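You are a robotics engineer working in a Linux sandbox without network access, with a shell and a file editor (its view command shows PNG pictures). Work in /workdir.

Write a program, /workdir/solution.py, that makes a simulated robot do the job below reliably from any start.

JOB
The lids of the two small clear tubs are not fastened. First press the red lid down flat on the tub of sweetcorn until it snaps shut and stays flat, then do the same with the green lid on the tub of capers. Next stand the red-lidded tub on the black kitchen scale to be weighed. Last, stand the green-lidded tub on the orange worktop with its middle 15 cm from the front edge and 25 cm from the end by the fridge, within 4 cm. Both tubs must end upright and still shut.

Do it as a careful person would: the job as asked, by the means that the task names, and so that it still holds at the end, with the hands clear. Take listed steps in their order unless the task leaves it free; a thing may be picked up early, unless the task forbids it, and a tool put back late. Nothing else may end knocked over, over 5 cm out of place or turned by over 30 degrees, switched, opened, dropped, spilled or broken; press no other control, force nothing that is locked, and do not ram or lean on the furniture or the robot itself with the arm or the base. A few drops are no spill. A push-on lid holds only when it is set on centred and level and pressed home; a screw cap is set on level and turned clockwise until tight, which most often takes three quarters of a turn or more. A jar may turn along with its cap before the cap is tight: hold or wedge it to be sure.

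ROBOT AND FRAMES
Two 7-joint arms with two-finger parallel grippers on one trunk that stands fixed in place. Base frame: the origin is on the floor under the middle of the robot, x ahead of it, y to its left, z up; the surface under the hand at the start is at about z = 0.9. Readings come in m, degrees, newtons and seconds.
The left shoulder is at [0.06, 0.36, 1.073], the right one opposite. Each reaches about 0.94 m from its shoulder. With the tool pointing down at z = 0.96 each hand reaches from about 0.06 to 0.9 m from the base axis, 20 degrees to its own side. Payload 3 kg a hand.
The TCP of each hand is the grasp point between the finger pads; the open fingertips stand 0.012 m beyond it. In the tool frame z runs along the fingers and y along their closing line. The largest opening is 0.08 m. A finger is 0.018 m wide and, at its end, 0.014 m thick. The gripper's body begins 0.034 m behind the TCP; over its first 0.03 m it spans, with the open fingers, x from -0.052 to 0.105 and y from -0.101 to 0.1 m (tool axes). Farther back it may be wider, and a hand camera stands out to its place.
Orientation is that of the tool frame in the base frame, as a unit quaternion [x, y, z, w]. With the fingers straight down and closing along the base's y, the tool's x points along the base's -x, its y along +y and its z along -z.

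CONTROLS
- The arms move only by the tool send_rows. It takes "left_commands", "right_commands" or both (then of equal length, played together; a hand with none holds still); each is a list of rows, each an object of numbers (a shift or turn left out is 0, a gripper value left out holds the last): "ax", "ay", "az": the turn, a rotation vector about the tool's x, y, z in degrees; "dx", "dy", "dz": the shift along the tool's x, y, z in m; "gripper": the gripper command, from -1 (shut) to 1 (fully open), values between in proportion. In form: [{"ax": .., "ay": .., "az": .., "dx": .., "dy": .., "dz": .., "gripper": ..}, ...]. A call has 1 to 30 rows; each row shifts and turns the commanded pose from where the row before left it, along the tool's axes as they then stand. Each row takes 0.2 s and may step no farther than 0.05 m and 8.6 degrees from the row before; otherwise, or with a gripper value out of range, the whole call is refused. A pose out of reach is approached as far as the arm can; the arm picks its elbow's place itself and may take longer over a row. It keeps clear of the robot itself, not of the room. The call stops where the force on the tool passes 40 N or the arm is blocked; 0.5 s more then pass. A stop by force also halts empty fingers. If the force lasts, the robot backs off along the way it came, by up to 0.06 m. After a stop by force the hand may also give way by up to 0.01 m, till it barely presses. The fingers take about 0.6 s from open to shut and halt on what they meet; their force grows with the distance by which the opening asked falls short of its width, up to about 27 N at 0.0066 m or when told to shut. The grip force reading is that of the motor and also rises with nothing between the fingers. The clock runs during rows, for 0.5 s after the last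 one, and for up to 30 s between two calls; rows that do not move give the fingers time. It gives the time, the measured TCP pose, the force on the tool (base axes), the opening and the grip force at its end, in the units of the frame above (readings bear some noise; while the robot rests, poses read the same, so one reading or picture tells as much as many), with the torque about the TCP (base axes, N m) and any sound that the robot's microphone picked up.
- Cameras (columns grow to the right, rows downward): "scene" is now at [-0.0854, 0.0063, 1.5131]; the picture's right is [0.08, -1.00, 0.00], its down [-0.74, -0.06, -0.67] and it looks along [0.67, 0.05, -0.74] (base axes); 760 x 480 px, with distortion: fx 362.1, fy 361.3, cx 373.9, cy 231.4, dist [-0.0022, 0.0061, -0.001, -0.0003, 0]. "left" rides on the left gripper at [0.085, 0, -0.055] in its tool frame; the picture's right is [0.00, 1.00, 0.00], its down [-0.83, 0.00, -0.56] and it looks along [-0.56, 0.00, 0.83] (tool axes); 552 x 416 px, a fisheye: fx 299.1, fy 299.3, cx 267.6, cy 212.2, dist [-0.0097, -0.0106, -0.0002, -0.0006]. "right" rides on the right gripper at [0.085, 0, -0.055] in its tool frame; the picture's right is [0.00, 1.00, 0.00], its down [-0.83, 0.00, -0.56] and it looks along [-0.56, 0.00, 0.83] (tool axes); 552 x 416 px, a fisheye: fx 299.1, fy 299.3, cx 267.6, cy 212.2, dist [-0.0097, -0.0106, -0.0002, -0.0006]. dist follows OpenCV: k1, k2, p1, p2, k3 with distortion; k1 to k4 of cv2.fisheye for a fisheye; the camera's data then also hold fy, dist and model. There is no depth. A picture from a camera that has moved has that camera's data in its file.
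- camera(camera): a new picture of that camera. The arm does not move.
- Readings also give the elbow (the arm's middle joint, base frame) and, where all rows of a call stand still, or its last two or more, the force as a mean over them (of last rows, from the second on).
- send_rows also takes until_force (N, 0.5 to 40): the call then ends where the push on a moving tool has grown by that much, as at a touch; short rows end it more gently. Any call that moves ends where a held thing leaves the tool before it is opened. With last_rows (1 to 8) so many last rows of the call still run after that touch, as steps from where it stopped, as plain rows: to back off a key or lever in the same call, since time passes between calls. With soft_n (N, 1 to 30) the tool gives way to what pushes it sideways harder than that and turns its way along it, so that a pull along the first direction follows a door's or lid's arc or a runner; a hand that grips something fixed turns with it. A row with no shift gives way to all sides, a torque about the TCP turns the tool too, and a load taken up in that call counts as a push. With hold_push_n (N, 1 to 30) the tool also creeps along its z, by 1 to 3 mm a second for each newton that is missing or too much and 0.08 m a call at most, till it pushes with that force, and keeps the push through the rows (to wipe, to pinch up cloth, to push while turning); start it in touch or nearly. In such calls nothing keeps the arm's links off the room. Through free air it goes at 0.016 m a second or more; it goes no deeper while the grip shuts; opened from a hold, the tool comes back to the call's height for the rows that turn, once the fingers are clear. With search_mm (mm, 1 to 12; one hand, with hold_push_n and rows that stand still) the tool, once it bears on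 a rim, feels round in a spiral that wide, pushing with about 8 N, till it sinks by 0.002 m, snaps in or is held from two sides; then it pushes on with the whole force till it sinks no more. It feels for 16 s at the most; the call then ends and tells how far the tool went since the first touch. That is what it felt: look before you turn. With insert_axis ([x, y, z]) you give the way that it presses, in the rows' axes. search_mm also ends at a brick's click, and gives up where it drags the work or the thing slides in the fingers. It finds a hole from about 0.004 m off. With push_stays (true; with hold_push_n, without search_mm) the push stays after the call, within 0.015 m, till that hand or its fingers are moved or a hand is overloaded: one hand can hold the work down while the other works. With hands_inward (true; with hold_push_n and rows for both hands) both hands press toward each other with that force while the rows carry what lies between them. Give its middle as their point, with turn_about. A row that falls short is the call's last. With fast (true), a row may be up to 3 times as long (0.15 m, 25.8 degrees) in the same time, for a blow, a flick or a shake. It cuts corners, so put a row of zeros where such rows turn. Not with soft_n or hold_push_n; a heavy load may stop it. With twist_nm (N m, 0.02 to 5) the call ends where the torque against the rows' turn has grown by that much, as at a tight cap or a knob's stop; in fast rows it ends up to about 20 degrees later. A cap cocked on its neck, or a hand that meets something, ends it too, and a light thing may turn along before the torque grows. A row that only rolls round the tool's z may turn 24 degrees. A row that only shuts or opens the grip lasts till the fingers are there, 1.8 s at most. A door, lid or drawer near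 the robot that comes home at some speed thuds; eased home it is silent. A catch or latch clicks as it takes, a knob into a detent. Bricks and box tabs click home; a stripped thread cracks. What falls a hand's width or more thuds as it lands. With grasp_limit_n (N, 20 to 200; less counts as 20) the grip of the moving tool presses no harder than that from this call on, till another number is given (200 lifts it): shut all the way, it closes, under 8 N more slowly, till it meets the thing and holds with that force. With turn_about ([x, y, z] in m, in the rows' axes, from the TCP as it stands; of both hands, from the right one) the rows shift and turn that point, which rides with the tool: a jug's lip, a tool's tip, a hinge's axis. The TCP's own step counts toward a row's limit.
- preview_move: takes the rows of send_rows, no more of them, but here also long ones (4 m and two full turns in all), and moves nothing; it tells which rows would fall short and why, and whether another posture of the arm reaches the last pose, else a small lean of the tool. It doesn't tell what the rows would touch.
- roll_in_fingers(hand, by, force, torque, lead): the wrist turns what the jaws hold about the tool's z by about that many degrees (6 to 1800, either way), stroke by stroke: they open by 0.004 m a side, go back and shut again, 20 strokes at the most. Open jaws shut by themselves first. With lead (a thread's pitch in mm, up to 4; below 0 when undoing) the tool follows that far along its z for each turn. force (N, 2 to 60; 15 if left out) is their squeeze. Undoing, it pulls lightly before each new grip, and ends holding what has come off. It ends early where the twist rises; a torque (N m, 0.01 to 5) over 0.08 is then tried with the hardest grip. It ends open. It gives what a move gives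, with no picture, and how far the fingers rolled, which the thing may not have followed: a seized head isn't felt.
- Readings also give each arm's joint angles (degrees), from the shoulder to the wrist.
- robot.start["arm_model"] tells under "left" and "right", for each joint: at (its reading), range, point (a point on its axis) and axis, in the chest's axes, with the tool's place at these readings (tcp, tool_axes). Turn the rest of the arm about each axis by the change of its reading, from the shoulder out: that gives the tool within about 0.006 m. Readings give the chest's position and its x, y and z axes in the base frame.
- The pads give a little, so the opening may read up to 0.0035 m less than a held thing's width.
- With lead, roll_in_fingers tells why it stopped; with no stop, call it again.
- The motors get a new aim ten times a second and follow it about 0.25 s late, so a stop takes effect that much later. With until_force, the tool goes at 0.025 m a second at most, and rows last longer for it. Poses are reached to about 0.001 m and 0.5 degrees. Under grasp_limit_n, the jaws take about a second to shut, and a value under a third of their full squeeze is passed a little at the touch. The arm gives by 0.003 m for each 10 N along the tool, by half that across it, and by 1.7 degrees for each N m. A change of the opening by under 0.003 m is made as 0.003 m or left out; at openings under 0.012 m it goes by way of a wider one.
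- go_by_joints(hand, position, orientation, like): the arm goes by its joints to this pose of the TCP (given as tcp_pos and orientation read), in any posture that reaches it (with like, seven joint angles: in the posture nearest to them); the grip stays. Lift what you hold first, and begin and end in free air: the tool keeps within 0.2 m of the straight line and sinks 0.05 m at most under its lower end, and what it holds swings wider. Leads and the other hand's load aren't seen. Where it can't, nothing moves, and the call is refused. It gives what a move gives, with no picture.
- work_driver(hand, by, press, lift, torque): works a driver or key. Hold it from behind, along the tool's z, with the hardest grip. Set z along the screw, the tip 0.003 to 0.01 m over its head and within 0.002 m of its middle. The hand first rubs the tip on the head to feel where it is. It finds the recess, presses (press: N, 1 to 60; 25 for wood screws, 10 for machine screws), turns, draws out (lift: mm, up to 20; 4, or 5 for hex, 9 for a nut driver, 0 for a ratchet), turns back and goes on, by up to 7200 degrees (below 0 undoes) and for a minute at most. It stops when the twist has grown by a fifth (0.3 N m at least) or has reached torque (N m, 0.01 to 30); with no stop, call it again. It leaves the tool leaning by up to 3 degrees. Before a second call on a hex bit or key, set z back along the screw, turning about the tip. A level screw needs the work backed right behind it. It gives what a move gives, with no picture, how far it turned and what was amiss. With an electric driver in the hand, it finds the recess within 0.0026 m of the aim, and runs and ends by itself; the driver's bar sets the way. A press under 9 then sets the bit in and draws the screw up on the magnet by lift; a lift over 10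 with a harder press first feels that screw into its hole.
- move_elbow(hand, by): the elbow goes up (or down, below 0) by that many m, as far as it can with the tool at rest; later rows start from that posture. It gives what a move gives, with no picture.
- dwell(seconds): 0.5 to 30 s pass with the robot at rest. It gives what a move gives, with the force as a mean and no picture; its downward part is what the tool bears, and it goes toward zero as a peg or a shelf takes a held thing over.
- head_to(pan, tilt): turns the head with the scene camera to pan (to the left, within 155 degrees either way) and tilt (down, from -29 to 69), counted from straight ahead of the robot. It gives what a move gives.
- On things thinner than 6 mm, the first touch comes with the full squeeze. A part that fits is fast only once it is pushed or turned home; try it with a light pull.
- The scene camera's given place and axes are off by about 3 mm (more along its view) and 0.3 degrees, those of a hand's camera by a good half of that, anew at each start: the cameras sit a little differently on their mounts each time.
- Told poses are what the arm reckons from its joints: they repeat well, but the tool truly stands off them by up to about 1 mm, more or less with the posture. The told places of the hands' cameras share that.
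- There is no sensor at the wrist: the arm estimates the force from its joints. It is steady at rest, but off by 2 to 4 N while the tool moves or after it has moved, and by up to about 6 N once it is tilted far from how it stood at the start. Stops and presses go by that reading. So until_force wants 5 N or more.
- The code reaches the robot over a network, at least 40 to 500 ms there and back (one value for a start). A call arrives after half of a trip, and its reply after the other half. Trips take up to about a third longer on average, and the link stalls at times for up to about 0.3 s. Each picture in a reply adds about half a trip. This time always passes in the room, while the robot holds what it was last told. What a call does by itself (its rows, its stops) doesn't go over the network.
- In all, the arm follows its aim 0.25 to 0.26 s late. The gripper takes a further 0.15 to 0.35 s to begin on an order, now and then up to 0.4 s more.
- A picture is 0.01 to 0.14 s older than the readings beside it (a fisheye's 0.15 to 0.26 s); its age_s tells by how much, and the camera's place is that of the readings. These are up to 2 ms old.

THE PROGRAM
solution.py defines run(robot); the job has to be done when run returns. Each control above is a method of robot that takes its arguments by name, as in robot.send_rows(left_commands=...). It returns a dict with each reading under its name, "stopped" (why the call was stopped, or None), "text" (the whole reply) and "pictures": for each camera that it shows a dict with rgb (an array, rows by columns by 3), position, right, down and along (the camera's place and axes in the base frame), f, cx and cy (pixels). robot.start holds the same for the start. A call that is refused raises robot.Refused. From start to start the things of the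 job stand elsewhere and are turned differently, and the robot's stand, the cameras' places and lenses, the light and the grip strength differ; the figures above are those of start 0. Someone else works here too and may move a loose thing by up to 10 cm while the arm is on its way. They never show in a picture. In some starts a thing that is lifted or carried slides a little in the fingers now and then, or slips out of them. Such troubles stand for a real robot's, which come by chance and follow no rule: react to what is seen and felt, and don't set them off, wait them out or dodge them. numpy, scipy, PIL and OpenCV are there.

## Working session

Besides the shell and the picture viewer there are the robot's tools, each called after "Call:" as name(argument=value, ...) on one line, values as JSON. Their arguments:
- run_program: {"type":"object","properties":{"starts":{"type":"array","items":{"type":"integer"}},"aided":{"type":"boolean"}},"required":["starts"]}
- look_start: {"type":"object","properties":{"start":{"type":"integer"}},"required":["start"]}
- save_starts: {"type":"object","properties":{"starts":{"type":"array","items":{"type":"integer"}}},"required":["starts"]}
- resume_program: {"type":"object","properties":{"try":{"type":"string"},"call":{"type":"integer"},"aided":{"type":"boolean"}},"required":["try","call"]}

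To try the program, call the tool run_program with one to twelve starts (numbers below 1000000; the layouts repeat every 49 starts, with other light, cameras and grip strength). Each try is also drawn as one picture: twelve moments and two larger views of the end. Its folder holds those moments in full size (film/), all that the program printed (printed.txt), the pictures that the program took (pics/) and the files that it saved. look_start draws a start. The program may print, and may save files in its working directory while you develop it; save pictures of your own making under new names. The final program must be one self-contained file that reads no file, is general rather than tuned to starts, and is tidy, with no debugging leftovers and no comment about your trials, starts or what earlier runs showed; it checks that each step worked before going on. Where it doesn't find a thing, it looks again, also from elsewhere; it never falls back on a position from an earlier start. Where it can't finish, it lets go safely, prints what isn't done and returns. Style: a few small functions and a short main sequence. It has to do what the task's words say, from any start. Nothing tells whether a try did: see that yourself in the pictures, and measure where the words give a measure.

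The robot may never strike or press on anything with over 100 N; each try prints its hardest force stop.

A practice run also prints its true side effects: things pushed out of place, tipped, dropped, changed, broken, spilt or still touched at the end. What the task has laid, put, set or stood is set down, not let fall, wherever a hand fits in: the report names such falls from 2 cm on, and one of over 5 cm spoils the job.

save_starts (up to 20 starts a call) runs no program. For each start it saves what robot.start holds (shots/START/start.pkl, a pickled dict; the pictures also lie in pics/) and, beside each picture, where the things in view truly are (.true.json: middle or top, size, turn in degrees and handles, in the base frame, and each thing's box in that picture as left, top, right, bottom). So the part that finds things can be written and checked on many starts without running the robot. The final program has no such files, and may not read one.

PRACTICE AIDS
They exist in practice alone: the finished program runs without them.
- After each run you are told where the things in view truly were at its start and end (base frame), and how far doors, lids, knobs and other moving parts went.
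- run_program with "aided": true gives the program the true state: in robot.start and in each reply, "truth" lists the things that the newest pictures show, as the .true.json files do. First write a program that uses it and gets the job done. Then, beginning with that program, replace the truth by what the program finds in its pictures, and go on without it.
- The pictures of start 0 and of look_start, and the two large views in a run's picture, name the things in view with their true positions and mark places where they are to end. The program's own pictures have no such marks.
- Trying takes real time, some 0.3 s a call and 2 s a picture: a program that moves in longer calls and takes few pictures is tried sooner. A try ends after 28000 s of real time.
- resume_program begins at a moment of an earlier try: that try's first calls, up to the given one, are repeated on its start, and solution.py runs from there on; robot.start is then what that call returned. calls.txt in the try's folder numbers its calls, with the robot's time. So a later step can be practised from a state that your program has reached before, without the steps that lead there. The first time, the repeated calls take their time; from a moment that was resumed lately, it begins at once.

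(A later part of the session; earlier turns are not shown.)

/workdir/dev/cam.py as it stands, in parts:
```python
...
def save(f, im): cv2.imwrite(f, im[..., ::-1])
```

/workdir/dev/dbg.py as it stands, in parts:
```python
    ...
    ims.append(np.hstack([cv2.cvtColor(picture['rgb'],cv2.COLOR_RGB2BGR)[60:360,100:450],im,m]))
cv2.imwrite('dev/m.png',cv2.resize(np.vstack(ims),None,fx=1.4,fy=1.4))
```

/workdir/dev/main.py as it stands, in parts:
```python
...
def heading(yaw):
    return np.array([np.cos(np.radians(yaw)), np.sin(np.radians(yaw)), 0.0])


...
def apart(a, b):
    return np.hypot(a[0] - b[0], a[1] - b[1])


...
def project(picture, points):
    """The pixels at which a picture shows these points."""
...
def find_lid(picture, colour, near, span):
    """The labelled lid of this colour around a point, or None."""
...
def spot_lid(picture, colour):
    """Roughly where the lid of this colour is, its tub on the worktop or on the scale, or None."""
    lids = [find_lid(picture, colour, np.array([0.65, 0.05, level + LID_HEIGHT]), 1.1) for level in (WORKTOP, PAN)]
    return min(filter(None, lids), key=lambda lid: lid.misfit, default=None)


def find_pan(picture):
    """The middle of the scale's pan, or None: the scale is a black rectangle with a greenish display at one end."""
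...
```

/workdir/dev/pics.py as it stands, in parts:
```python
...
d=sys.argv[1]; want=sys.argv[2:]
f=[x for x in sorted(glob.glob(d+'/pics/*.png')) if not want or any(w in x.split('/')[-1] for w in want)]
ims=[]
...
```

Call:
run_program(starts=[30,31,32,33,34,35,36,37,38,39])

```text
start 30: the program ran to its end; ended at 193 s after 124 calls; force stops 0; side effects: none; picture: runs/024_start30/film.png
truly, at the start (base frame, m): sweetcorn tub middle [0.653, 0.092, 0.922], turned 25.0 degrees; capers tub middle [0.63, -0.12, 0.922], turned -90.0 degrees; kitchen scale pan top [0.868, 0.04, 0.918], turned -90.0 degrees; left end of the worktop top [0.86, 0.22, 0.9], turned -90.0 degrees; lid middle [0.627, -0.127, 0.952], turned -89.0 degrees; lid middle [0.66, 0.092, 0.952], turned 26.0 degrees; slice of bread middle [0.809, 0.259, 0.913]; side plate middle [0.81, 0.26, 0.91], turned -90.0 degrees; gherkin piece middle [0.784, -0.287, 0.931], turned 54.0 degrees; gherkin piece middle [0.779, -0.309, 0.929], turned -108.0 degrees; gherkin piece middle [0.789, -0.3, 0.928], turned -69.0 degrees; gherkin piece middle [0.797, -0.288, 0.93], turned 23.0 degrees; gherkin piece middle [0.777, -0.329, 0.929], turned -19.0 degrees; gherkin bowl middle [0.785, -0.307, 0.92], turned -90.0 degrees; gherkin piece middle [0.795, -0.319, 0.926], turned -119.0 degrees; gherkin piece middle [0.805, -0.306, 0.931], turned -159.0 degrees
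truly, at the end (base frame, m): sweetcorn tub middle [0.864, 0.042, 0.94], turned -22.0 degrees; capers tub middle [0.605, 0.301, 0.922], turned -6.0 degrees; kitchen scale pan top [0.868, 0.04, 0.918], turned -90.0 degrees; left end of the worktop top [0.86, 0.22, 0.9], turned -90.0 degrees; lid middle [0.605, 0.301, 0.943], turned -6.0 degrees; anchovy fillet middle [0.765, -0.391, 0.912], turned -91.0 degrees; gherkin piece middle [0.768, -0.321, 0.922], turned -56.0 degrees; gherkin piece middle [0.777, -0.329, 0.929], turned -19.0 degrees; anchovy fillet middle [0.774, -0.374, 0.914], turned -90.0 degrees; gherkin piece middle [0.779, -0.309, 0.929], turned -108.0 degrees; olive middle [0.779, -0.491, 0.927], turned -82.0 degrees; anchovy dish middle [0.779, -0.385, 0.911], turned -90.0 degrees; anchovy fillet middle [0.779, -0.391, 0.912], turned -93.0 degrees; olive middle [0.789, -0.472, 0.926], turned -11.0 degrees; anchovy fillet middle [0.783, -0.382, 0.913], turned -88.0 degrees; anchovy fillet middle [0.784, -0.394, 0.914], turned -90.0 degrees
truly, parts that move: kitchen scale tare button slides from 0 (shut) to 2 (open) mm: -0 at the start, -0 to -0 on the way, -0 at the end; top left unit drawer slides from 0 (shut) to 475 (open) mm: 0 at the start, 0 to 0 on the way, 0 at the end; toaster browning dial turns from 0 (shut) to 250 (open) degrees: 100 at the start, 100 to 100 on the way, 100 at the end; toaster cancel button slides from 0 (shut) to 2 (open) mm: -0 at the start, -0 to -0 on the way, -0 at the end; toaster lever slides from 0 (shut) to 76 (open) mm: -0 at the start, -0 to -0 on the way, -0 at the end; second left unit drawer slides from 0 (shut) to 475 (open) mm: 0 at the start, 0 to 0 on the way, 0 at the end; dial turns from 0 (shut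) to 355 (open) degrees: 0 at the start, 0 to 0 on the way, 0 at the end
Done.

start 31: the program ran to its end; ended at 173 s after 109 calls; force stops 0; side effects: none; picture: runs/024_start31/film.png
truly, at the start (base frame, m): sweetcorn tub middle [0.509, 0.085, 0.922], turned 35.0 degrees; capers tub middle [0.534, -0.134, 0.922], turned -12.0 degrees; kitchen scale pan top [0.768, 0.04, 0.918], turned -90.0 degrees; left end of the worktop top [0.76, 0.22, 0.9], turned -90.0 degrees; gherkin piece middle [0.663, -0.299, 0.927], turned 34.0 degrees; gherkin piece middle [0.684, -0.287, 0.931], turned 54.0 degrees; gherkin piece middle [0.672, -0.294, 0.927], turned 126.0 degrees; gherkin piece middle [0.679, -0.309, 0.929], turned -108.0 degrees; gherkin piece middle [0.697, -0.288, 0.93], turned 23.0 degrees; chilli sauce dish middle [0.742, -0.306, 0.957], turned -90.0 degrees; gherkin piece middle [0.689, -0.3, 0.928], turned -69.0 degrees; gherkin piece middle [0.677, -0.329, 0.929], turned -19.0 degrees; gherkin piece middle [0.681, -0.321, 0.928], turned -129.0 degrees; gherkin piece middle [0.664, -0.308, 0.92], turned -87.0 degrees; gherkin piece middle [0.668, -0.321, 0.922], turned -56.0 degrees; gherkin piece middle [0.681, -0.283, 0.92], turned 53.0 degrees
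truly, at the end (base frame, m): sweetcorn tub middle [0.769, 0.043, 0.94], turned -24.0 degrees; capers tub middle [0.507, 0.299, 0.922], turned -8.0 degrees; kitchen scale pan top [0.768, 0.04, 0.918], turned -90.0 degrees; left end of the worktop top [0.76, 0.22, 0.9], turned -90.0 degrees; lid middle [0.507, 0.299, 0.943], turned -8.0 degrees; anchovy fillet middle [0.651, -0.375, 0.913], turned -97.0 degrees; anchovy fillet middle [0.665, -0.39, 0.912], turned -91.0 degrees; gherkin piece middle [0.677, -0.329, 0.929], turned -19.0 degrees; gherkin piece middle [0.668, -0.321, 0.922], turned -56.0 degrees; anchovy fillet middle [0.674, -0.374, 0.914], turned -90.0 degrees; gherkin piece middle [0.681, -0.321, 0.928], turned -129.0 degrees; gherkin piece middle [0.679, -0.309, 0.929], turned -108.0 degrees; olive middle [0.679, -0.491, 0.927], turned -82.0 degrees; gherkin piece middle [0.672, -0.294, 0.927], turned 126.0 degrees; olive middle [0.689, -0.471, 0.926], turned -11.0 degrees; anchovy fillet middle [0.679, -0.391, 0.912], turned -93.0 degrees
truly, parts that move: kitchen scale tare button slides from 0 (shut) to 2 (open) mm: -0 at the start, -0 to -0 on the way, -0 at the end; top left unit drawer slides from 0 (shut) to 475 (open) mm: 0 at the start, 0 to 0 on the way, 0 at the end; toaster browning dial turns from 0 (shut) to 250 (open) degrees: 100 at the start, 100 to 100 on the way, 100 at the end; second left unit drawer slides from 0 (shut) to 475 (open) mm: 0 at the start, 0 to 0 on the way, 0 at the end; dial turns from 0 (shut) to 355 (open) degrees: 0 at the start, 0 to 0 on the way, 0 at the end; toaster cancel button slides from 0 (shut) to 2 (open) mm: -0 at the start, -0 to -0 on the way, -0 at the end
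Done.

start 32: the program ran to its end; ended at 178 s after 109 calls; force stops 0; side effects: none; picture: runs/024_start32/film.png
truly, at the start (base frame, m): sweetcorn tub middle [0.494, 0.107, 0.922], turned 158.0 degrees; capers tub middle [0.507, -0.131, 0.922], turned 152.0 degrees; kitchen scale pan top [0.768, 0.04, 0.918], turned -90.0 degrees; left end of the worktop top [0.76, 0.22, 0.9], turned -90.0 degrees; lid middle [0.502, -0.125, 0.952], turned 153.0 degrees; gherkin piece middle [0.684, -0.287, 0.931], turned 54.0 degrees; gherkin piece middle [0.672, -0.294, 0.927], turned 126.0 degrees; gherkin piece middle [0.679, -0.309, 0.929], turned -108.0 degrees; gherkin piece middle [0.697, -0.288, 0.93], turned 23.0 degrees; gherkin piece middle [0.689, -0.3, 0.928], turned -69.0 degrees; lid middle [0.489, 0.112, 0.952], turned 159.0 degrees; gherkin piece middle [0.668, -0.321, 0.922], turned -56.0 degrees; gherkin piece middle [0.677, -0.329, 0.929], turned -19.0 degrees; chilli sauce dish middle [0.742, -0.306, 0.957], turned -90.0 degrees; gherkin piece middle [0.674, -0.309, 0.919], turned -96.0 degrees; gherkin piece middle [0.703, -0.298, 0.927], turned 21.0 degrees
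truly, at the end (base frame, m): sweetcorn tub middle [0.775, 0.045, 0.94], turned 156.0 degrees; capers tub middle [0.507, 0.303, 0.922], turned 173.0 degrees; kitchen scale pan top [0.768, 0.04, 0.918], turned -90.0 degrees; left end of the worktop top [0.76, 0.22, 0.9], turned -90.0 degrees; lid middle [0.507, 0.303, 0.943], turned 173.0 degrees; anchovy fillet middle [0.665, -0.391, 0.912], turned -91.0 degrees; gherkin piece middle [0.677, -0.329, 0.929], turned -19.0 degrees; gherkin piece middle [0.668, -0.321, 0.922], turned -56.0 degrees; anchovy fillet middle [0.674, -0.374, 0.914], turned -90.0 degrees; gherkin piece middle [0.681, -0.322, 0.928], turned -129.0 degrees; gherkin piece middle [0.679, -0.309, 0.929], turned -108.0 degrees; olive middle [0.679, -0.491, 0.927], turned -82.0 degrees; gherkin piece middle [0.672, -0.294, 0.927], turned 126.0 degrees; olive middle [0.689, -0.472, 0.926], turned -11.0 degrees; anchovy fillet middle [0.679, -0.391, 0.912], turned -93.0 degrees; anchovy dish middle [0.679, -0.385, 0.911], turned -90.0 degrees
truly, parts that move: kitchen scale tare button slides from 0 (shut) to 2 (open) mm: -0 at the start, -0 to -0 on the way, -0 at the end; top left unit drawer slides from 0 (shut) to 475 (open) mm: 0 at the start, 0 to 0 on the way, 0 at the end; second left unit drawer slides from 0 (shut) to 475 (open) mm: 0 at the start, 0 to 0 on the way, 0 at the end; dial turns from 0 (shut) to 355 (open) degrees: 0 at the start, 0 to 0 on the way, 0 at the end; toaster browning dial turns from 0 (shut) to 250 (open) degrees: 100 at the start, 100 to 100 on the way, 100 at the end
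Done.

start 33: the program ran to its end; ended at 197 s after 108 calls; force stops 0; side effects: none; picture: runs/024_start33/film.png
truly, at the start (base frame, m): sweetcorn tub middle [0.58, 0.1, 0.922], turned -90.0 degrees; capers tub middle [0.578, -0.11, 0.922], turned -3.0 degrees; kitchen scale pan top [0.818, 0.04, 0.918], turned -90.0 degrees; left end of the worktop top [0.81, 0.22, 0.9], turned -90.0 degrees; lid middle [0.577, 0.093, 0.952], turned -89.0 degrees; lid middle [0.585, -0.113, 0.952], turned -2.0 degrees; slice of bread middle [0.759, 0.259, 0.913]; side plate middle [0.76, 0.26, 0.91], turned -90.0 degrees; gherkin piece middle [0.734, -0.287, 0.931], turned 54.0 degrees; gherkin piece middle [0.729, -0.309, 0.929], turned -108.0 degrees; gherkin piece middle [0.747, -0.288, 0.93], turned 23.0 degrees; gherkin piece middle [0.739, -0.3, 0.928], turned -69.0 degrees; kitchen scale tare button middle [0.714, -0.015, 0.919], slid to -0.0 (shut 0.0, open 0.002); gherkin piece middle [0.727, -0.329, 0.929], turned -19.0 degrees; gherkin bowl middle [0.735, -0.307, 0.92], turned -90.0 degrees; gherkin piece middle [0.755, -0.306, 0.931], turned -159.0 degrees
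truly, at the end (base frame, m): sweetcorn tub middle [0.805, 0.041, 0.94], turned -23.0 degrees; capers tub middle [0.548, 0.292, 0.922], turned -8.0 degrees; kitchen scale pan top [0.818, 0.04, 0.918], turned -90.0 degrees; left end of the worktop top [0.81, 0.22, 0.9], turned -90.0 degrees; lid middle [0.548, 0.292, 0.943], turned -8.0 degrees; anchovy fillet middle [0.715, -0.391, 0.912], turned -91.0 degrees; gherkin piece middle [0.718, -0.321, 0.922], turned -56.0 degrees; gherkin piece middle [0.727, -0.329, 0.929], turned -19.0 degrees; anchovy fillet middle [0.724, -0.374, 0.914], turned -90.0 degrees; gherkin piece middle [0.729, -0.309, 0.929], turned -108.0 degrees; olive middle [0.729, -0.491, 0.927], turned -82.0 degrees; anchovy dish middle [0.729, -0.385, 0.911], turned -90.0 degrees; olive middle [0.739, -0.472, 0.926], turned -11.0 degrees; anchovy fillet middle [0.729, -0.391, 0.912], turned -93.0 degrees; anchovy fillet middle [0.733, -0.382, 0.913], turned -88.0 degrees; gherkin piece middle [0.734, -0.287, 0.931], turned 54.0 degrees
truly, parts that move: kitchen scale tare button slides from 0 (shut) to 2 (open) mm: -0 at the start, -0 to -0 on the way, -0 at the end; top left unit drawer slides from 0 (shut) to 475 (open) mm: 0 at the start, 0 to 0 on the way, 0 at the end; toaster browning dial turns from 0 (shut) to 250 (open) degrees: 100 at the start, 100 to 100 on the way, 100 at the end; second left unit drawer slides from 0 (shut) to 475 (open) mm: 0 at the start, 0 to 0 on the way, 0 at the end; toaster cancel button slides from 0 (shut) to 2 (open) mm: -0 at the start, -0 to -0 on the way, -0 at the end; dial turns from 0 (shut) to 355 (open) degrees: 0 at the start, 0 to 0 on the way, 0 at the end
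Done.

start 34: the program ran to its end; ended at 177 s after 109 calls; force stops 0; side effects: none; picture: runs/024_start34/film.png
truly, at the start (base frame, m): sweetcorn tub middle [0.554, 0.148, 0.922], turned 38.0 degrees; capers tub middle [0.58, -0.07, 0.922], turned -90.0 degrees; kitchen scale pan top [0.818, 0.09, 0.918], turned -90.0 degrees; left end of the worktop top [0.81, 0.27, 0.9], turned -90.0 degrees; lid middle [0.577, -0.077, 0.952], turned -89.0 degrees; lid middle [0.561, 0.15, 0.952], turned 39.0 degrees; kitchen scale tare button middle [0.714, 0.035, 0.919], slid to -0.0 (shut 0.0, open 0.002); slice of bread middle [0.759, 0.31, 0.913]; side plate middle [0.76, 0.31, 0.91], turned -90.0 degrees; gherkin piece middle [0.734, -0.237, 0.931], turned 54.0 degrees; teaspoon middle [0.74, -0.045, 0.907], turned -2.0 degrees; gherkin piece middle [0.747, -0.238, 0.93], turned 23.0 degrees; gherkin piece middle [0.729, -0.259, 0.929], turned -108.0 degrees; gherkin bowl middle [0.735, -0.257, 0.92], turned -90.0 degrees; gherkin piece middle [0.755, -0.256, 0.931], turned -159.0 degrees; gherkin piece middle [0.745, -0.269, 0.926], turned -119.0 degrees
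truly, at the end (base frame, m): sweetcorn tub middle [0.806, 0.094, 0.94], turned 161.0 degrees; capers tub middle [0.547, 0.347, 0.922], turned -2.0 degrees; kitchen scale pan top [0.818, 0.09, 0.918], turned -90.0 degrees; left end of the worktop top [0.81, 0.27, 0.9], turned -90.0 degrees; lid middle [0.547, 0.347, 0.943], turned -2.0 degrees; anchovy fillet middle [0.701, -0.325, 0.913], turned -97.0 degrees; olive middle [0.729, -0.441, 0.927], turned -82.0 degrees; anchovy fillet middle [0.715, -0.34, 0.912], turned -91.0 degrees; olive middle [0.739, -0.421, 0.926], turned -11.0 degrees; olive middle [0.743, -0.463, 0.931], turned 0.0 degrees; anchovy fillet middle [0.724, -0.324, 0.914], turned -90.0 degrees; olive bowl middle [0.74, -0.44, 0.92], turned -90.0 degrees; gherkin piece middle [0.727, -0.279, 0.929], turned -19.0 degrees; gherkin piece middle [0.718, -0.271, 0.922], turned -56.0 degrees; anchovy dish middle [0.729, -0.335, 0.911], turned -90.0 degrees; anchovy fillet middle [0.729, -0.341, 0.912], turned -93.0 degrees
truly, parts that move: kitchen scale tare button slides from 0 (shut) to 2 (open) mm: -0 at the start, -0 to -0 on the way, -0 at the end; top left unit drawer slides from 0 (shut) to 475 (open) mm: 0 at the start, 0 to 0 on the way, 0 at the end; toaster browning dial turns from 0 (shut) to 250 (open) degrees: 100 at the start, 100 to 100 on the way, 100 at the end; toaster cancel button slides from 0 (shut) to 2 (open) mm: -0 at the start, -0 to -0 on the way, -0 at the end; second left unit drawer slides from 0 (shut) to 475 (open) mm: 0 at the start, 0 to 0 on the way, 0 at the end; dial turns from 0 (shut) to 355 (open) degrees: 0 at the start, 0 to 0 on the way, 0 at the end
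Done.

start 35: the program ran to its end; ended at 175 s after 109 calls; force stops 0; side effects: none; picture: runs/024_start35/film.png
truly, at the start (base frame, m): sweetcorn tub middle [0.568, 0.137, 0.922], turned 16.0 degrees; capers tub middle [0.576, -0.08, 0.922], turned -157.0 degrees; kitchen scale pan top [0.818, 0.09, 0.918], turned -90.0 degrees; left end of the worktop top [0.81, 0.27, 0.9], turned -90.0 degrees; lid middle [0.569, -0.08, 0.952], turned -156.0 degrees; gherkin piece middle [0.734, -0.237, 0.931], turned 54.0 degrees; gherkin piece middle [0.722, -0.244, 0.927], turned 126.0 degrees; gherkin piece middle [0.747, -0.238, 0.93], turned 23.0 degrees; gherkin piece middle [0.729, -0.259, 0.929], turned -108.0 degrees; gherkin piece middle [0.739, -0.25, 0.928], turned -69.0 degrees; kitchen scale tare button middle [0.714, 0.035, 0.919], slid to -0.0 (shut 0.0, open 0.002); gherkin piece middle [0.718, -0.271, 0.922], turned -56.0 degrees; gherkin piece middle [0.753, -0.248, 0.927], turned 21.0 degrees; lid middle [0.575, 0.136, 0.952], turned 17.0 degrees; teaspoon middle [0.74, -0.045, 0.907], turned -2.0 degrees; gherkin piece middle [0.755, -0.256, 0.931], turned -159.0 degrees
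truly, at the end (base frame, m): sweetcorn tub middle [0.809, 0.088, 0.94], turned -20.0 degrees; capers tub middle [0.551, 0.343, 0.922], turned 178.0 degrees; kitchen scale pan top [0.818, 0.09, 0.918], turned -90.0 degrees; left end of the worktop top [0.81, 0.27, 0.9], turned -90.0 degrees; lid middle [0.551, 0.343, 0.943], turned 178.0 degrees; anchovy fillet middle [0.701, -0.325, 0.913], turned -97.0 degrees; olive middle [0.729, -0.441, 0.927], turned -82.0 degrees; anchovy fillet middle [0.715, -0.341, 0.912], turned -91.0 degrees; olive middle [0.739, -0.422, 0.926], turned -11.0 degrees; olive middle [0.742, -0.463, 0.931], turned 0.0 degrees; anchovy fillet middle [0.724, -0.324, 0.914], turned -90.0 degrees; olive bowl middle [0.74, -0.44, 0.92], turned -90.0 degrees; gherkin piece middle [0.727, -0.279, 0.929], turned -19.0 degrees; gherkin piece middle [0.718, -0.271, 0.922], turned -56.0 degrees; anchovy dish middle [0.729, -0.335, 0.911], turned -90.0 degrees; anchovy fillet middle [0.729, -0.341, 0.912], turned -93.0 degrees
truly, parts that move: kitchen scale tare button slides from 0 (shut) to 2 (open) mm: -0 at the start, -0 to -0 on the way, -0 at the end; top left unit drawer slides from 0 (shut) to 475 (open) mm: 0 at the start, 0 to 0 on the way, 0 at the end; toaster browning dial turns from 0 (shut) to 250 (open) degrees: 100 at the start, 100 to 100 on the way, 100 at the end; second left unit drawer slides from 0 (shut) to 475 (open) mm: 0 at the start, 0 to 0 on the way, 0 at the end; dial turns from 0 (shut) to 355 (open) degrees: 0 at the start, 0 to 0 on the way, 0 at the end; toaster cancel button slides from 0 (shut) to 2 (open) mm: -0 at the start, -0 to -0 on the way, -0 at the end
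Done.

start 36: the program ran to its end; ended at 184 s after 108 calls; force stops 0; side effects: none; picture: runs/024_start36/film.png
truly, at the start (base frame, m): sweetcorn tub middle [0.548, 0.096, 0.922], turned 6.0 degrees; capers tub middle [0.595, -0.129, 0.922], turned -120.0 degrees; kitchen scale pan top [0.818, 0.04, 0.918], turned -90.0 degrees; left end of the worktop top [0.81, 0.22, 0.9], turned -90.0 degrees; slice of bread middle [0.759, 0.259, 0.913]; side plate middle [0.76, 0.26, 0.91], turned -90.0 degrees; lid middle [0.555, 0.094, 0.952], turned 7.0 degrees; lid middle [0.589, -0.133, 0.952], turned -119.0 degrees; toaster browning dial middle [0.837, 0.4, 0.938], turned to 100.0 degrees (shut 0.0, open 250.0); toaster cancel button middle [0.84, 0.46, 0.938], slid to -0.0 (shut 0.0, open 0.002); top left unit drawer middle [0.643, 0.3, 0.78], slid to 0.0 (shut 0.0, open 0.475); toaster lever middle [0.946, 0.43, 1.026], slid to -0.0 (shut 0.0, open 0.076); kitchen scale middle [0.8, 0.04, 0.909], turned -90.0 degrees; gherkin piece middle [0.734, -0.287, 0.931], turned 54.0 degrees; kitchen scale tare button middle [0.714, -0.015, 0.919], slid to -0.0 (shut 0.0, open 0.002); gherkin piece middle [0.729, -0.309, 0.929], turned -108.0 degrees
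truly, at the end (base frame, m): sweetcorn tub middle [0.819, 0.04, 0.94], turned -23.0 degrees; capers tub middle [0.558, 0.296, 0.922], turned 173.0 degrees; kitchen scale pan top [0.818, 0.04, 0.918], turned -90.0 degrees; left end of the worktop top [0.81, 0.22, 0.9], turned -90.0 degrees; lid middle [0.558, 0.296, 0.943], turned 173.0 degrees; anchovy fillet middle [0.715, -0.391, 0.912], turned -91.0 degrees; gherkin piece middle [0.718, -0.321, 0.922], turned -56.0 degrees; gherkin piece middle [0.727, -0.329, 0.929], turned -19.0 degrees; anchovy fillet middle [0.724, -0.374, 0.914], turned -90.0 degrees; gherkin piece middle [0.729, -0.309, 0.929], turned -108.0 degrees; olive middle [0.729, -0.491, 0.927], turned -82.0 degrees; olive middle [0.739, -0.472, 0.926], turned -11.0 degrees; anchovy dish middle [0.729, -0.385, 0.911], turned -90.0 degrees; anchovy fillet middle [0.729, -0.391, 0.912], turned -93.0 degrees; anchovy fillet middle [0.733, -0.382, 0.913], turned -88.0 degrees; gherkin piece middle [0.734, -0.287, 0.931], turned 54.0 degrees
truly, parts that move: toaster browning dial turns from 0 (shut) to 250 (open) degrees: 100 at the start, 100 to 100 on the way, 100 at the end; toaster cancel button slides from 0 (shut) to 2 (open) mm: -0 at the start, -0 to -0 on the way, -0 at the end; top left unit drawer slides from 0 (shut) to 475 (open) mm: 0 at the start, 0 to 0 on the way, 0 at the end; toaster lever slides from 0 (shut) to 76 (open) mm: -0 at the start, -0 to -0 on the way, -0 at the end; kitchen scale tare button slides from 0 (shut) to 2 (open) mm: -0 at the start, -0 to -0 on the way, -0 at the end; second left unit drawer slides from 0 (shut) to 475 (open) mm: 0 at the start, 0 to 0 on the way, 0 at the end; dial turns from 0 (shut)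 to 355 (open) degrees: 0 at the start, 0 to 0 on the way, 0 at the end
Done.

start 37: the program ran to its end; ended at 189 s after 107 calls; force stops 0; side effects: none; picture: runs/024_start37/film.png
truly, at the start (base frame, m): sweetcorn tub middle [0.513, 0.088, 0.922], turned -123.0 degrees; capers tub middle [0.541, -0.132, 0.922], turned 142.0 degrees; kitchen scale pan top [0.768, 0.04, 0.918], turned -90.0 degrees; left end of the worktop top [0.76, 0.22, 0.9], turned -90.0 degrees; gherkin piece middle [0.684, -0.287, 0.931], turned 54.0 degrees; lid middle [0.537, -0.126, 0.952], turned 143.0 degrees; gherkin piece middle [0.697, -0.288, 0.93], turned 23.0 degrees; gherkin piece middle [0.672, -0.294, 0.927], turned 126.0 degrees; gherkin piece middle [0.663, -0.299, 0.927], turned 34.0 degrees; chilli sauce dish middle [0.742, -0.306, 0.957], turned -90.0 degrees; gherkin piece middle [0.689, -0.3, 0.928], turned -69.0 degrees; gherkin piece middle [0.679, -0.309, 0.929], turned -108.0 degrees; gherkin piece middle [0.703, -0.298, 0.927], turned 21.0 degrees; gherkin piece middle [0.705, -0.306, 0.931], turned -159.0 degrees; gherkin piece middle [0.664, -0.308, 0.92], turned -87.0 degrees; gherkin piece middle [0.681, -0.322, 0.928], turned -129.0 degrees
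truly, at the end (base frame, m): sweetcorn tub middle [0.757, 0.045, 0.94], turned -24.0 degrees; capers tub middle [0.503, 0.299, 0.922], turned 172.0 degrees; kitchen scale pan top [0.768, 0.04, 0.918], turned -90.0 degrees; left end of the worktop top [0.76, 0.22, 0.9], turned -90.0 degrees; lid middle [0.503, 0.299, 0.943], turned 172.0 degrees; anchovy fillet middle [0.651, -0.375, 0.913], turned -97.0 degrees; anchovy fillet middle [0.665, -0.391, 0.912], turned -91.0 degrees; gherkin piece middle [0.677, -0.329, 0.929], turned -19.0 degrees; gherkin piece middle [0.668, -0.321, 0.922], turned -56.0 degrees; anchovy fillet middle [0.674, -0.374, 0.914], turned -90.0 degrees; gherkin piece middle [0.681, -0.322, 0.928], turned -129.0 degrees; gherkin piece middle [0.679, -0.309, 0.929], turned -108.0 degrees; olive middle [0.679, -0.491, 0.927], turned -82.0 degrees; gherkin piece middle [0.672, -0.294, 0.927], turned 126.0 degrees; olive middle [0.689, -0.472, 0.926], turned -11.0 degrees; anchovy fillet middle [0.679, -0.391, 0.912], turned -93.0 degrees
truly, parts that move: kitchen scale tare button slides from 0 (shut) to 2 (open) mm: -0 at the start, -0 to -0 on the way, -0 at the end; top left unit drawer slides from 0 (shut) to 475 (open) mm: 0 at the start, 0 to 0 on the way, 0 at the end; toaster browning dial turns from 0 (shut) to 250 (open) degrees: 100 at the start, 100 to 100 on the way, 100 at the end; second left unit drawer slides from 0 (shut) to 475 (open) mm: 0 at the start, 0 to 0 on the way, 0 at the end; dial turns from 0 (shut) to 355 (open) degrees: 0 at the start, 0 to 0 on the way, 0 at the end
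Done.

start 38: the program ran to its end; ended at 174 s after 108 calls; force stops 0; side effects: none; picture: runs/024_start38/film.png
truly, at the start (base frame, m): sweetcorn tub middle [0.548, 0.08, 0.922], turned -161.0 degrees; capers tub middle [0.546, -0.132, 0.922], turned 21.0 degrees; kitchen scale pan top [0.818, 0.04, 0.918], turned -90.0 degrees; left end of the worktop top [0.81, 0.22, 0.9], turned -90.0 degrees; lid middle [0.553, -0.132, 0.952], turned 22.0 degrees; gherkin piece middle [0.734, -0.287, 0.931], turned 54.0 degrees; gherkin piece middle [0.722, -0.294, 0.927], turned 126.0 degrees; gherkin piece middle [0.747, -0.288, 0.93], turned 23.0 degrees; gherkin piece middle [0.729, -0.309, 0.929], turned -108.0 degrees; gherkin piece middle [0.739, -0.3, 0.928], turned -69.0 degrees; gherkin piece middle [0.724, -0.309, 0.919], turned -96.0 degrees; gherkin piece middle [0.753, -0.298, 0.927], turned 21.0 degrees; gherkin piece middle [0.718, -0.321, 0.922], turned -56.0 degrees; gherkin bowl middle [0.735, -0.307, 0.92], turned -90.0 degrees; gherkin piece middle [0.755, -0.306, 0.931], turned -159.0 degrees; gherkin piece middle [0.727, -0.329, 0.929], turned -19.0 degrees
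truly, at the end (base frame, m): sweetcorn tub middle [0.819, 0.037, 0.94], turned 156.0 degrees; capers tub middle [0.556, 0.29, 0.922], turned -8.0 degrees; kitchen scale pan top [0.818, 0.04, 0.918], turned -90.0 degrees; left end of the worktop top [0.81, 0.22, 0.9], turned -90.0 degrees; lid middle [0.556, 0.29, 0.943], turned -8.0 degrees; anchovy fillet middle [0.715, -0.391, 0.912], turned -91.0 degrees; gherkin piece middle [0.718, -0.321, 0.922], turned -56.0 degrees; gherkin piece middle [0.727, -0.329, 0.929], turned -19.0 degrees; anchovy fillet middle [0.724, -0.374, 0.914], turned -90.0 degrees; gherkin piece middle [0.729, -0.309, 0.929], turned -108.0 degrees; olive middle [0.729, -0.491, 0.927], turned -82.0 degrees; anchovy dish middle [0.729, -0.385, 0.911], turned -90.0 degrees; olive middle [0.739, -0.472, 0.926], turned -11.0 degrees; anchovy fillet middle [0.729, -0.391, 0.912], turned -93.0 degrees; anchovy fillet middle [0.733, -0.382, 0.913], turned -88.0 degrees; gherkin piece middle [0.734, -0.287, 0.931], turned 54.0 degrees
truly, parts that move: kitchen scale tare button slides from 0 (shut) to 2 (open) mm: -0 at the start, -0 to -0 on the way, -0 at the end; top left unit drawer slides from 0 (shut) to 475 (open) mm: 0 at the start, 0 to 0 on the way, 0 at the end; second left unit drawer slides from 0 (shut) to 475 (open) mm: 0 at the start, 0 to 0 on the way, 0 at the end; dial turns from 0 (shut) to 355 (open) degrees: 0 at the start, 0 to 0 on the way, 0 at the end; toaster browning dial turns from 0 (shut) to 250 (open) degrees: 100 at the start, 100 to 100 on the way, 100 at the end
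Done.

start 39: the program ran to its end; ended at 176 s after 109 calls; force stops 0; side effects: none; picture: runs/024_start39/film.png
truly, at the start (base frame, m): sweetcorn tub middle [0.58, 0.05, 0.922], turned -90.0 degrees; capers tub middle [0.588, -0.18, 0.922], turned 157.0 degrees; kitchen scale pan top [0.818, -0.01, 0.918], turned -90.0 degrees; left end of the worktop top [0.81, 0.17, 0.9], turned -90.0 degrees; lid middle [0.583, -0.175, 0.952], turned 158.0 degrees; gherkin piece middle [0.722, -0.344, 0.927], turned 126.0 degrees; gherkin piece middle [0.734, -0.337, 0.931], turned 54.0 degrees; gherkin piece middle [0.729, -0.359, 0.929], turned -108.0 degrees; gherkin piece middle [0.727, -0.379, 0.929], turned -19.0 degrees; gherkin piece middle [0.739, -0.35, 0.928], turned -69.0 degrees; gherkin piece middle [0.724, -0.359, 0.919], turned -96.0 degrees; gherkin piece middle [0.747, -0.338, 0.93], turned 23.0 degrees; gherkin bowl middle [0.735, -0.357, 0.92], turned -90.0 degrees; gherkin piece middle [0.745, -0.369, 0.926], turned -119.0 degrees; gherkin piece middle [0.753, -0.348, 0.927], turned 21.0 degrees; gherkin piece middle [0.755, -0.356, 0.931], turned -159.0 degrees
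truly, at the end (base frame, m): sweetcorn tub middle [0.822, -0.016, 0.94], turned -26.0 degrees; capers tub middle [0.556, 0.24, 0.922], turned 166.0 degrees; kitchen scale pan top [0.818, -0.01, 0.918], turned -90.0 degrees; left end of the worktop top [0.81, 0.17, 0.9], turned -90.0 degrees; lid middle [0.556, 0.24, 0.943], turned 167.0 degrees; gherkin piece middle [0.718, -0.371, 0.922], turned -56.0 degrees; gherkin piece middle [0.727, -0.379, 0.929], turned -19.0 degrees; gherkin piece middle [0.729, -0.359, 0.929], turned -108.0 degrees; anchovy fillet middle [0.715, -0.44, 0.912], turned -91.0 degrees; anchovy fillet middle [0.724, -0.424, 0.914], turned -90.0 degrees; gherkin bowl middle [0.735, -0.357, 0.92], turned -90.0 degrees; gherkin piece middle [0.745, -0.369, 0.926], turned -119.0 degrees; anchovy dish middle [0.729, -0.435, 0.911], turned -90.0 degrees; anchovy fillet middle [0.729, -0.441, 0.912], turned -93.0 degrees; anchovy fillet middle [0.733, -0.431, 0.913], turned -88.0 degrees; anchovy fillet middle [0.734, -0.421, 0.911], turned -90.0 degrees
truly, parts that move: kitchen scale tare button slides from 0 (shut) to 2 (open) mm: -0 at the start, -0 to -0 on the way, -0 at the end; top left unit drawer slides from 0 (shut) to 475 (open) mm: 0 at the start, 0 to 0 on the way, 0 at the end; second left unit drawer slides from 0 (shut) to 475 (open) mm: 0 at the start, 0 to 0 on the way, 0 at the end; toaster browning dial turns from 0 (shut) to 250 (open) degrees: 100 at the start, 100 to 100 on the way, 100 at the end; dial turns from 0 (shut) to 355 (open) degrees: 0 at the start, 0 to 0 on the way, 0 at the end
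Done.
```

```bash
cd /workdir && ls runs/024_start30 runs/024_start30/pics runs/024_start30/film | tr '\n' ' '; echo; cat > dev/endcheck.py <<'E'
import sys,glob,json; sys.path.insert(0,'dev')
from main import *
from PIL import Image
tiles=[]
for d in sorted(glob.glob(sys.argv[1])):
    def load(f):
        p=json.load(open(f.replace('.png','.json'))); p={k:(np.array(v) if isinstance(v,list) else v) for k,v in p.items()}; p['rgb']=np.array(Image.open(f).convert('RGB')); return p
    s=load(sorted(glob.glob(d+'/pics/*_scene.png'))[-1]); h=load(sorted(glob.glob(d+'/pics/*_left.png'))[-1])
    r=spot_lid(s,'red'); g=spot_lid(s,'green'); l=find_lid(h,'red',r.middle,0.4)
    print(d,len(glob.glob(d+'/pics/*.png')),'red lid from hand: z %.4f tilt %.1f'%(l.middle[2],l.tilt))
    u,v=project(s,(r.middle+g.middle)/2); u,v=int(u),int(v)
    tiles.append(cv2.resize(s['rgb'][max(v-70,0):max(v-70,0)+150,u-110:u+110],(396,270),interpolation=cv2.INTER_CUBIC))
while len(tiles)%5: tiles.append(tiles[0]*0)
Image.fromarray(np.vstack([np.hstack(tiles[i:i+5]) for i in range(0,len(tiles),5)])).save('dev/m.png')
E
python dev/endcheck.py 'runs/024_*'; awk '{printf "%s ", ($4=="send_rows"?".":$1":"$4)}' runs/024_start30/calls.txt
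```

```text
runs/024_start30: calls.txt film film.png pics printed.txt solution.py  runs/024_start30/film: 00_0s.png 01_14s.png 02_37s.png 03_48s.png 04_66s.png 05_74s.png 06_96s.png 07_115s.png 08_129s.png 09_141s.png 10_176s.png 11_193s.png  runs/024_start30/pics: 000_left.json 000_left.png 000_right.json 000_right.png 000_scene.json 000_scene.png 006_scene.json 006_scene.png 008_left.json 008_left.png 017_left.json 017_left.png 028_left.json 028_left.png 033_scene.json 033_scene.png 035_right.json 035_right.png 044_right.json 044_right.png 056_right.json 056_right.png 061_scene.json 061_scene.png 064_scene.json 064_scene.png 066_left.json 066_left.png 069_left.json 069_left.png 080_scene.json 080_scene.png 082_left.json 082_left.png 084_left.json 084_left.png 105_scene.json 105_scene.png 107_left.json 107_left.png 112_scene.json 112_scene.png 115_scene.json 115_scene.png 117_left.json 117_left.png 136_scene.json 136_scene.png 138_left.json 138_left.png 142_scene.json 142_scene.png 145_scene.json 145_scene.png 147_left.json 147_left.png 
runs/024_start30 28 red lid from hand: z 0.9641 tilt 0.4
runs/024_start31 24 red lid from hand: z 0.9682 tilt 2.4
runs/024_start32 24 red lid from hand: z 0.9654 tilt 1.9
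runs/024_start33 24 red lid from hand: z 0.9656 tilt 2.4
runs/024_start34 24 red lid from hand: z 0.9635 tilt 3.3
runs/024_start35 24 red lid from hand: z 0.9614 tilt 2.4
runs/024_start36 24 red lid from hand: z 0.9638 tilt 1.7
runs/024_start37 24 red lid from hand: z 0.9637 tilt 2.0
runs/024_start38 24 red lid from hand: z 0.9616 tilt 1.7
runs/024_start39 24 red lid from hand: z 0.9640 tilt 1.0
. . 3:head_to 4:dwell 5:camera . 7:camera . . . . . . 14:camera . . . . . . . . 23:camera . 25:head_to 26:dwell 27:camera . 29:camera . . . . . . 36:camera . . . . . . . . 45:camera . 47:head_to 48:dwell 49:camera 50:head_to 51:dwell 52:camera . 54:camera . 56:camera . . . . . . 63:head_to 64:dwell 65:camera . 67:camera . 69:camera 70:preview_move . . . . . . . . . . . . 83:head_to 84:dwell 85:camera . 87:camera . 89:head_to 90:dwell 91:camera 92:head_to 93:dwell 94:camera . 96:camera 97:preview_move . . . . . . . . . . . . 110:head_to 111:dwell 112:camera . 114:camera . 116:head_to 117:dwell 118:camera 119:head_to 120:dwell 121:camera . 123:camera . 
```

View /workdir/dev/m.png

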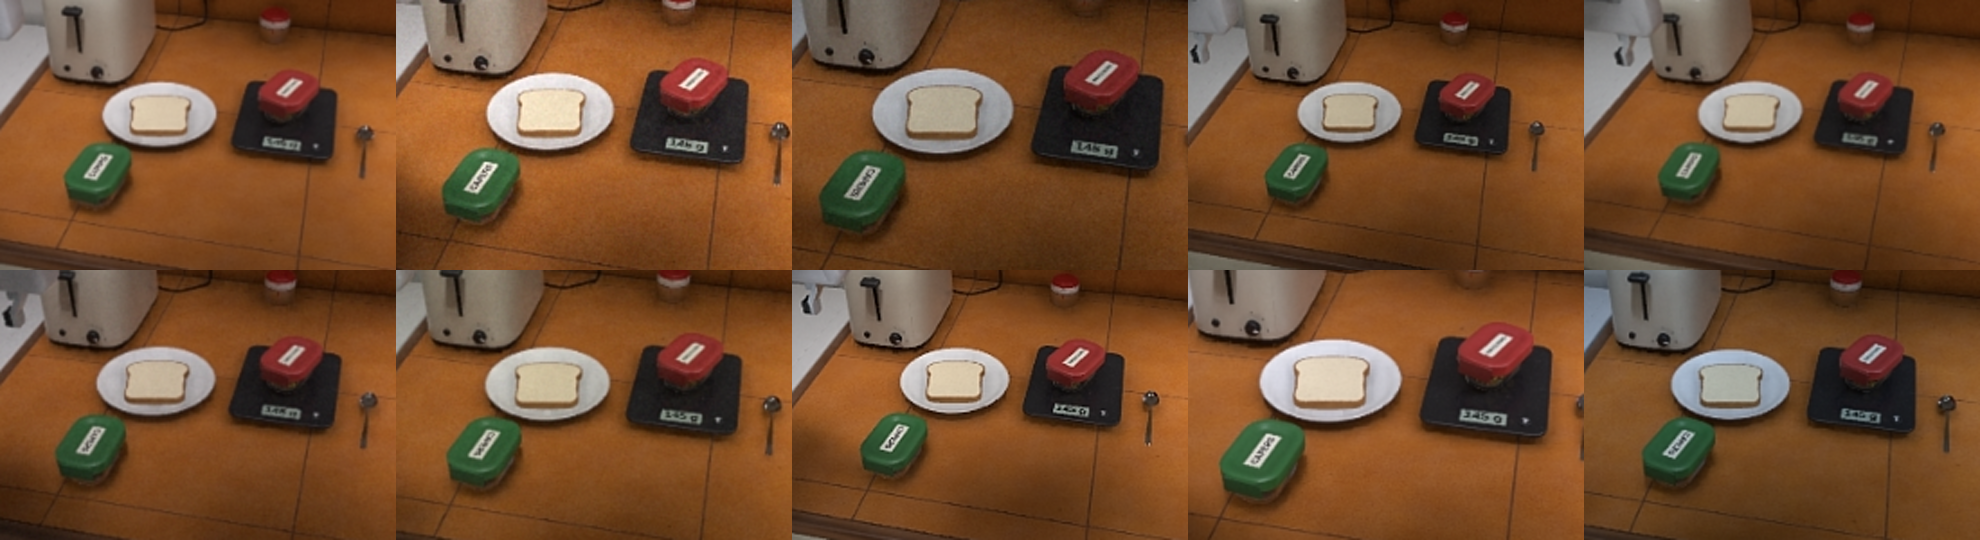

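View /workdir/runs/024_start30/film.png

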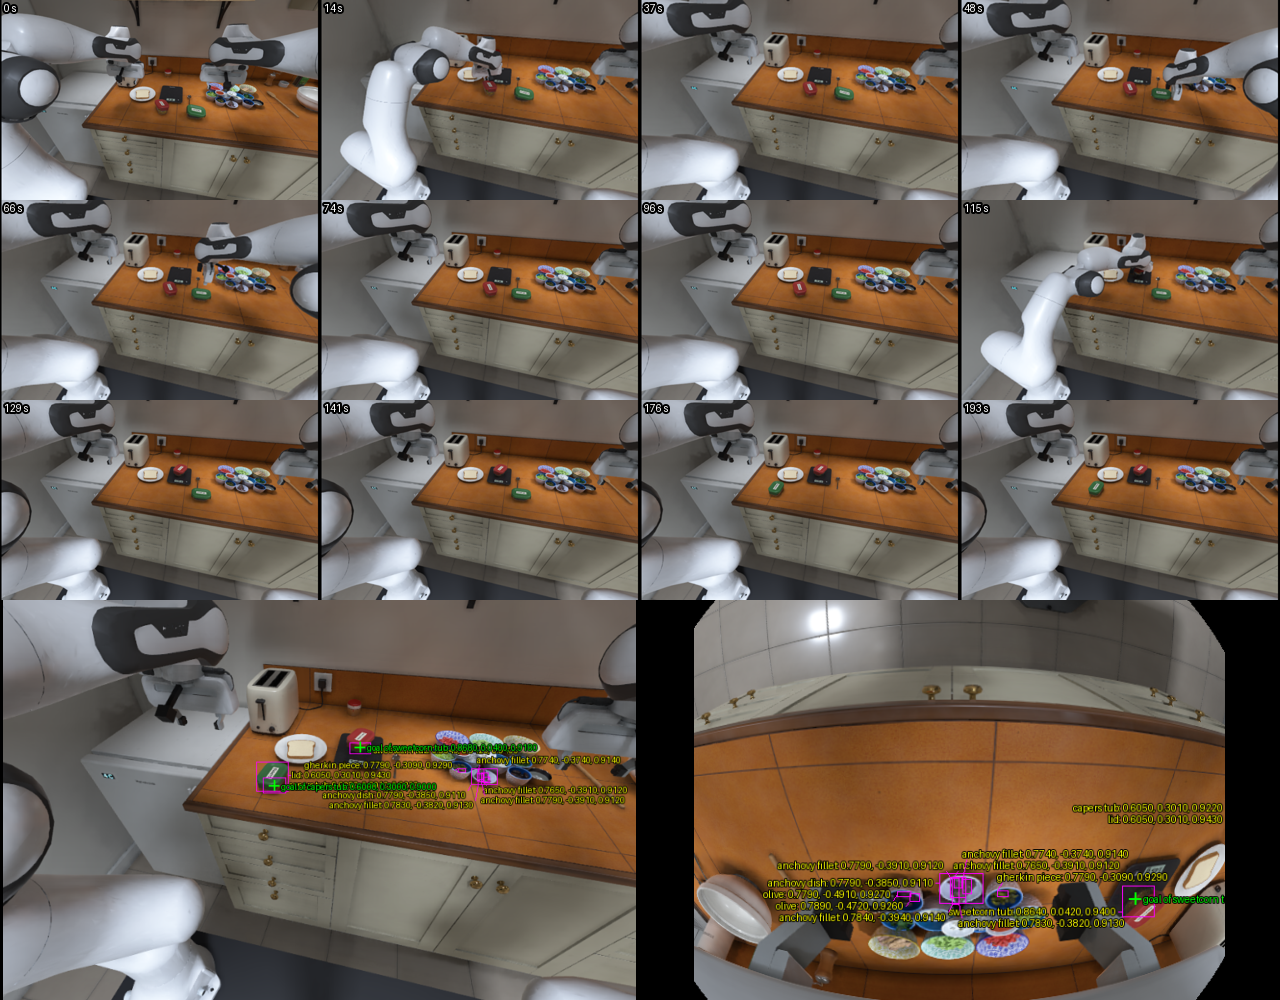

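```bash
cd /workdir && python - <<'P'
import sys,glob,json; sys.path.insert(0,'dev')
from main import *
from PIL import Image
def load(f):
    f='runs/024_start30/pics/'+f
    p=json.load(open(f+'.json')); p={k:(np.array(v) if isinstance(v,list) else v) for k,v in p.items()}; p['rgb']=np.array(Image.open(f+'.png').convert('RGB')); return p
s=load('064_scene'); r=spot_lid(s,'red'); g=spot_lid(s,'green'); pan=find_pan(s)
l=find_lid(load('066_left'),'red',r.middle,0.4); print(l,g,pan,sep='\n')
for yaw in (l.yaw,l.yaw+180): print(round(yaw),[round(apart(o,l.middle-0.1*heading(yaw)),3) for o in (pan,g.middle)])
print(find_lid(load('082_left'),'red',r.middle,0.4))
P
```

```text
Lid(middle=array([0.64274854, 0.08769007, 0.94593565]), yaw=np.float64(25.913854618745404), tilt=np.float64(2.656538297674901), downhill=np.float64(105.6980980748832), misfit=np.float64(0.46442870586424595))
Lid(middle=array([ 0.62561112, -0.10681001,  0.9459986 ]), yaw=np.float64(95.57789681993535), tilt=np.float64(3.6619961312690026), downhill=np.float64(-30.828261267704306), misfit=np.float64(1.7397111274516912))
[0.86242061 0.04220315 0.918     ]
26 [np.float64(0.31), np.float64(0.167)]
206 [np.float64(0.157), np.float64(0.261)]
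Lid(middle=array([0.63096134, 0.15336863, 0.94589165]), yaw=np.float64(23.64909768065249), tilt=np.float64(0.39030822493718453), downhill=np.float64(-62.322364201484554), misfit=np.float64(0.47776665777699107))
```

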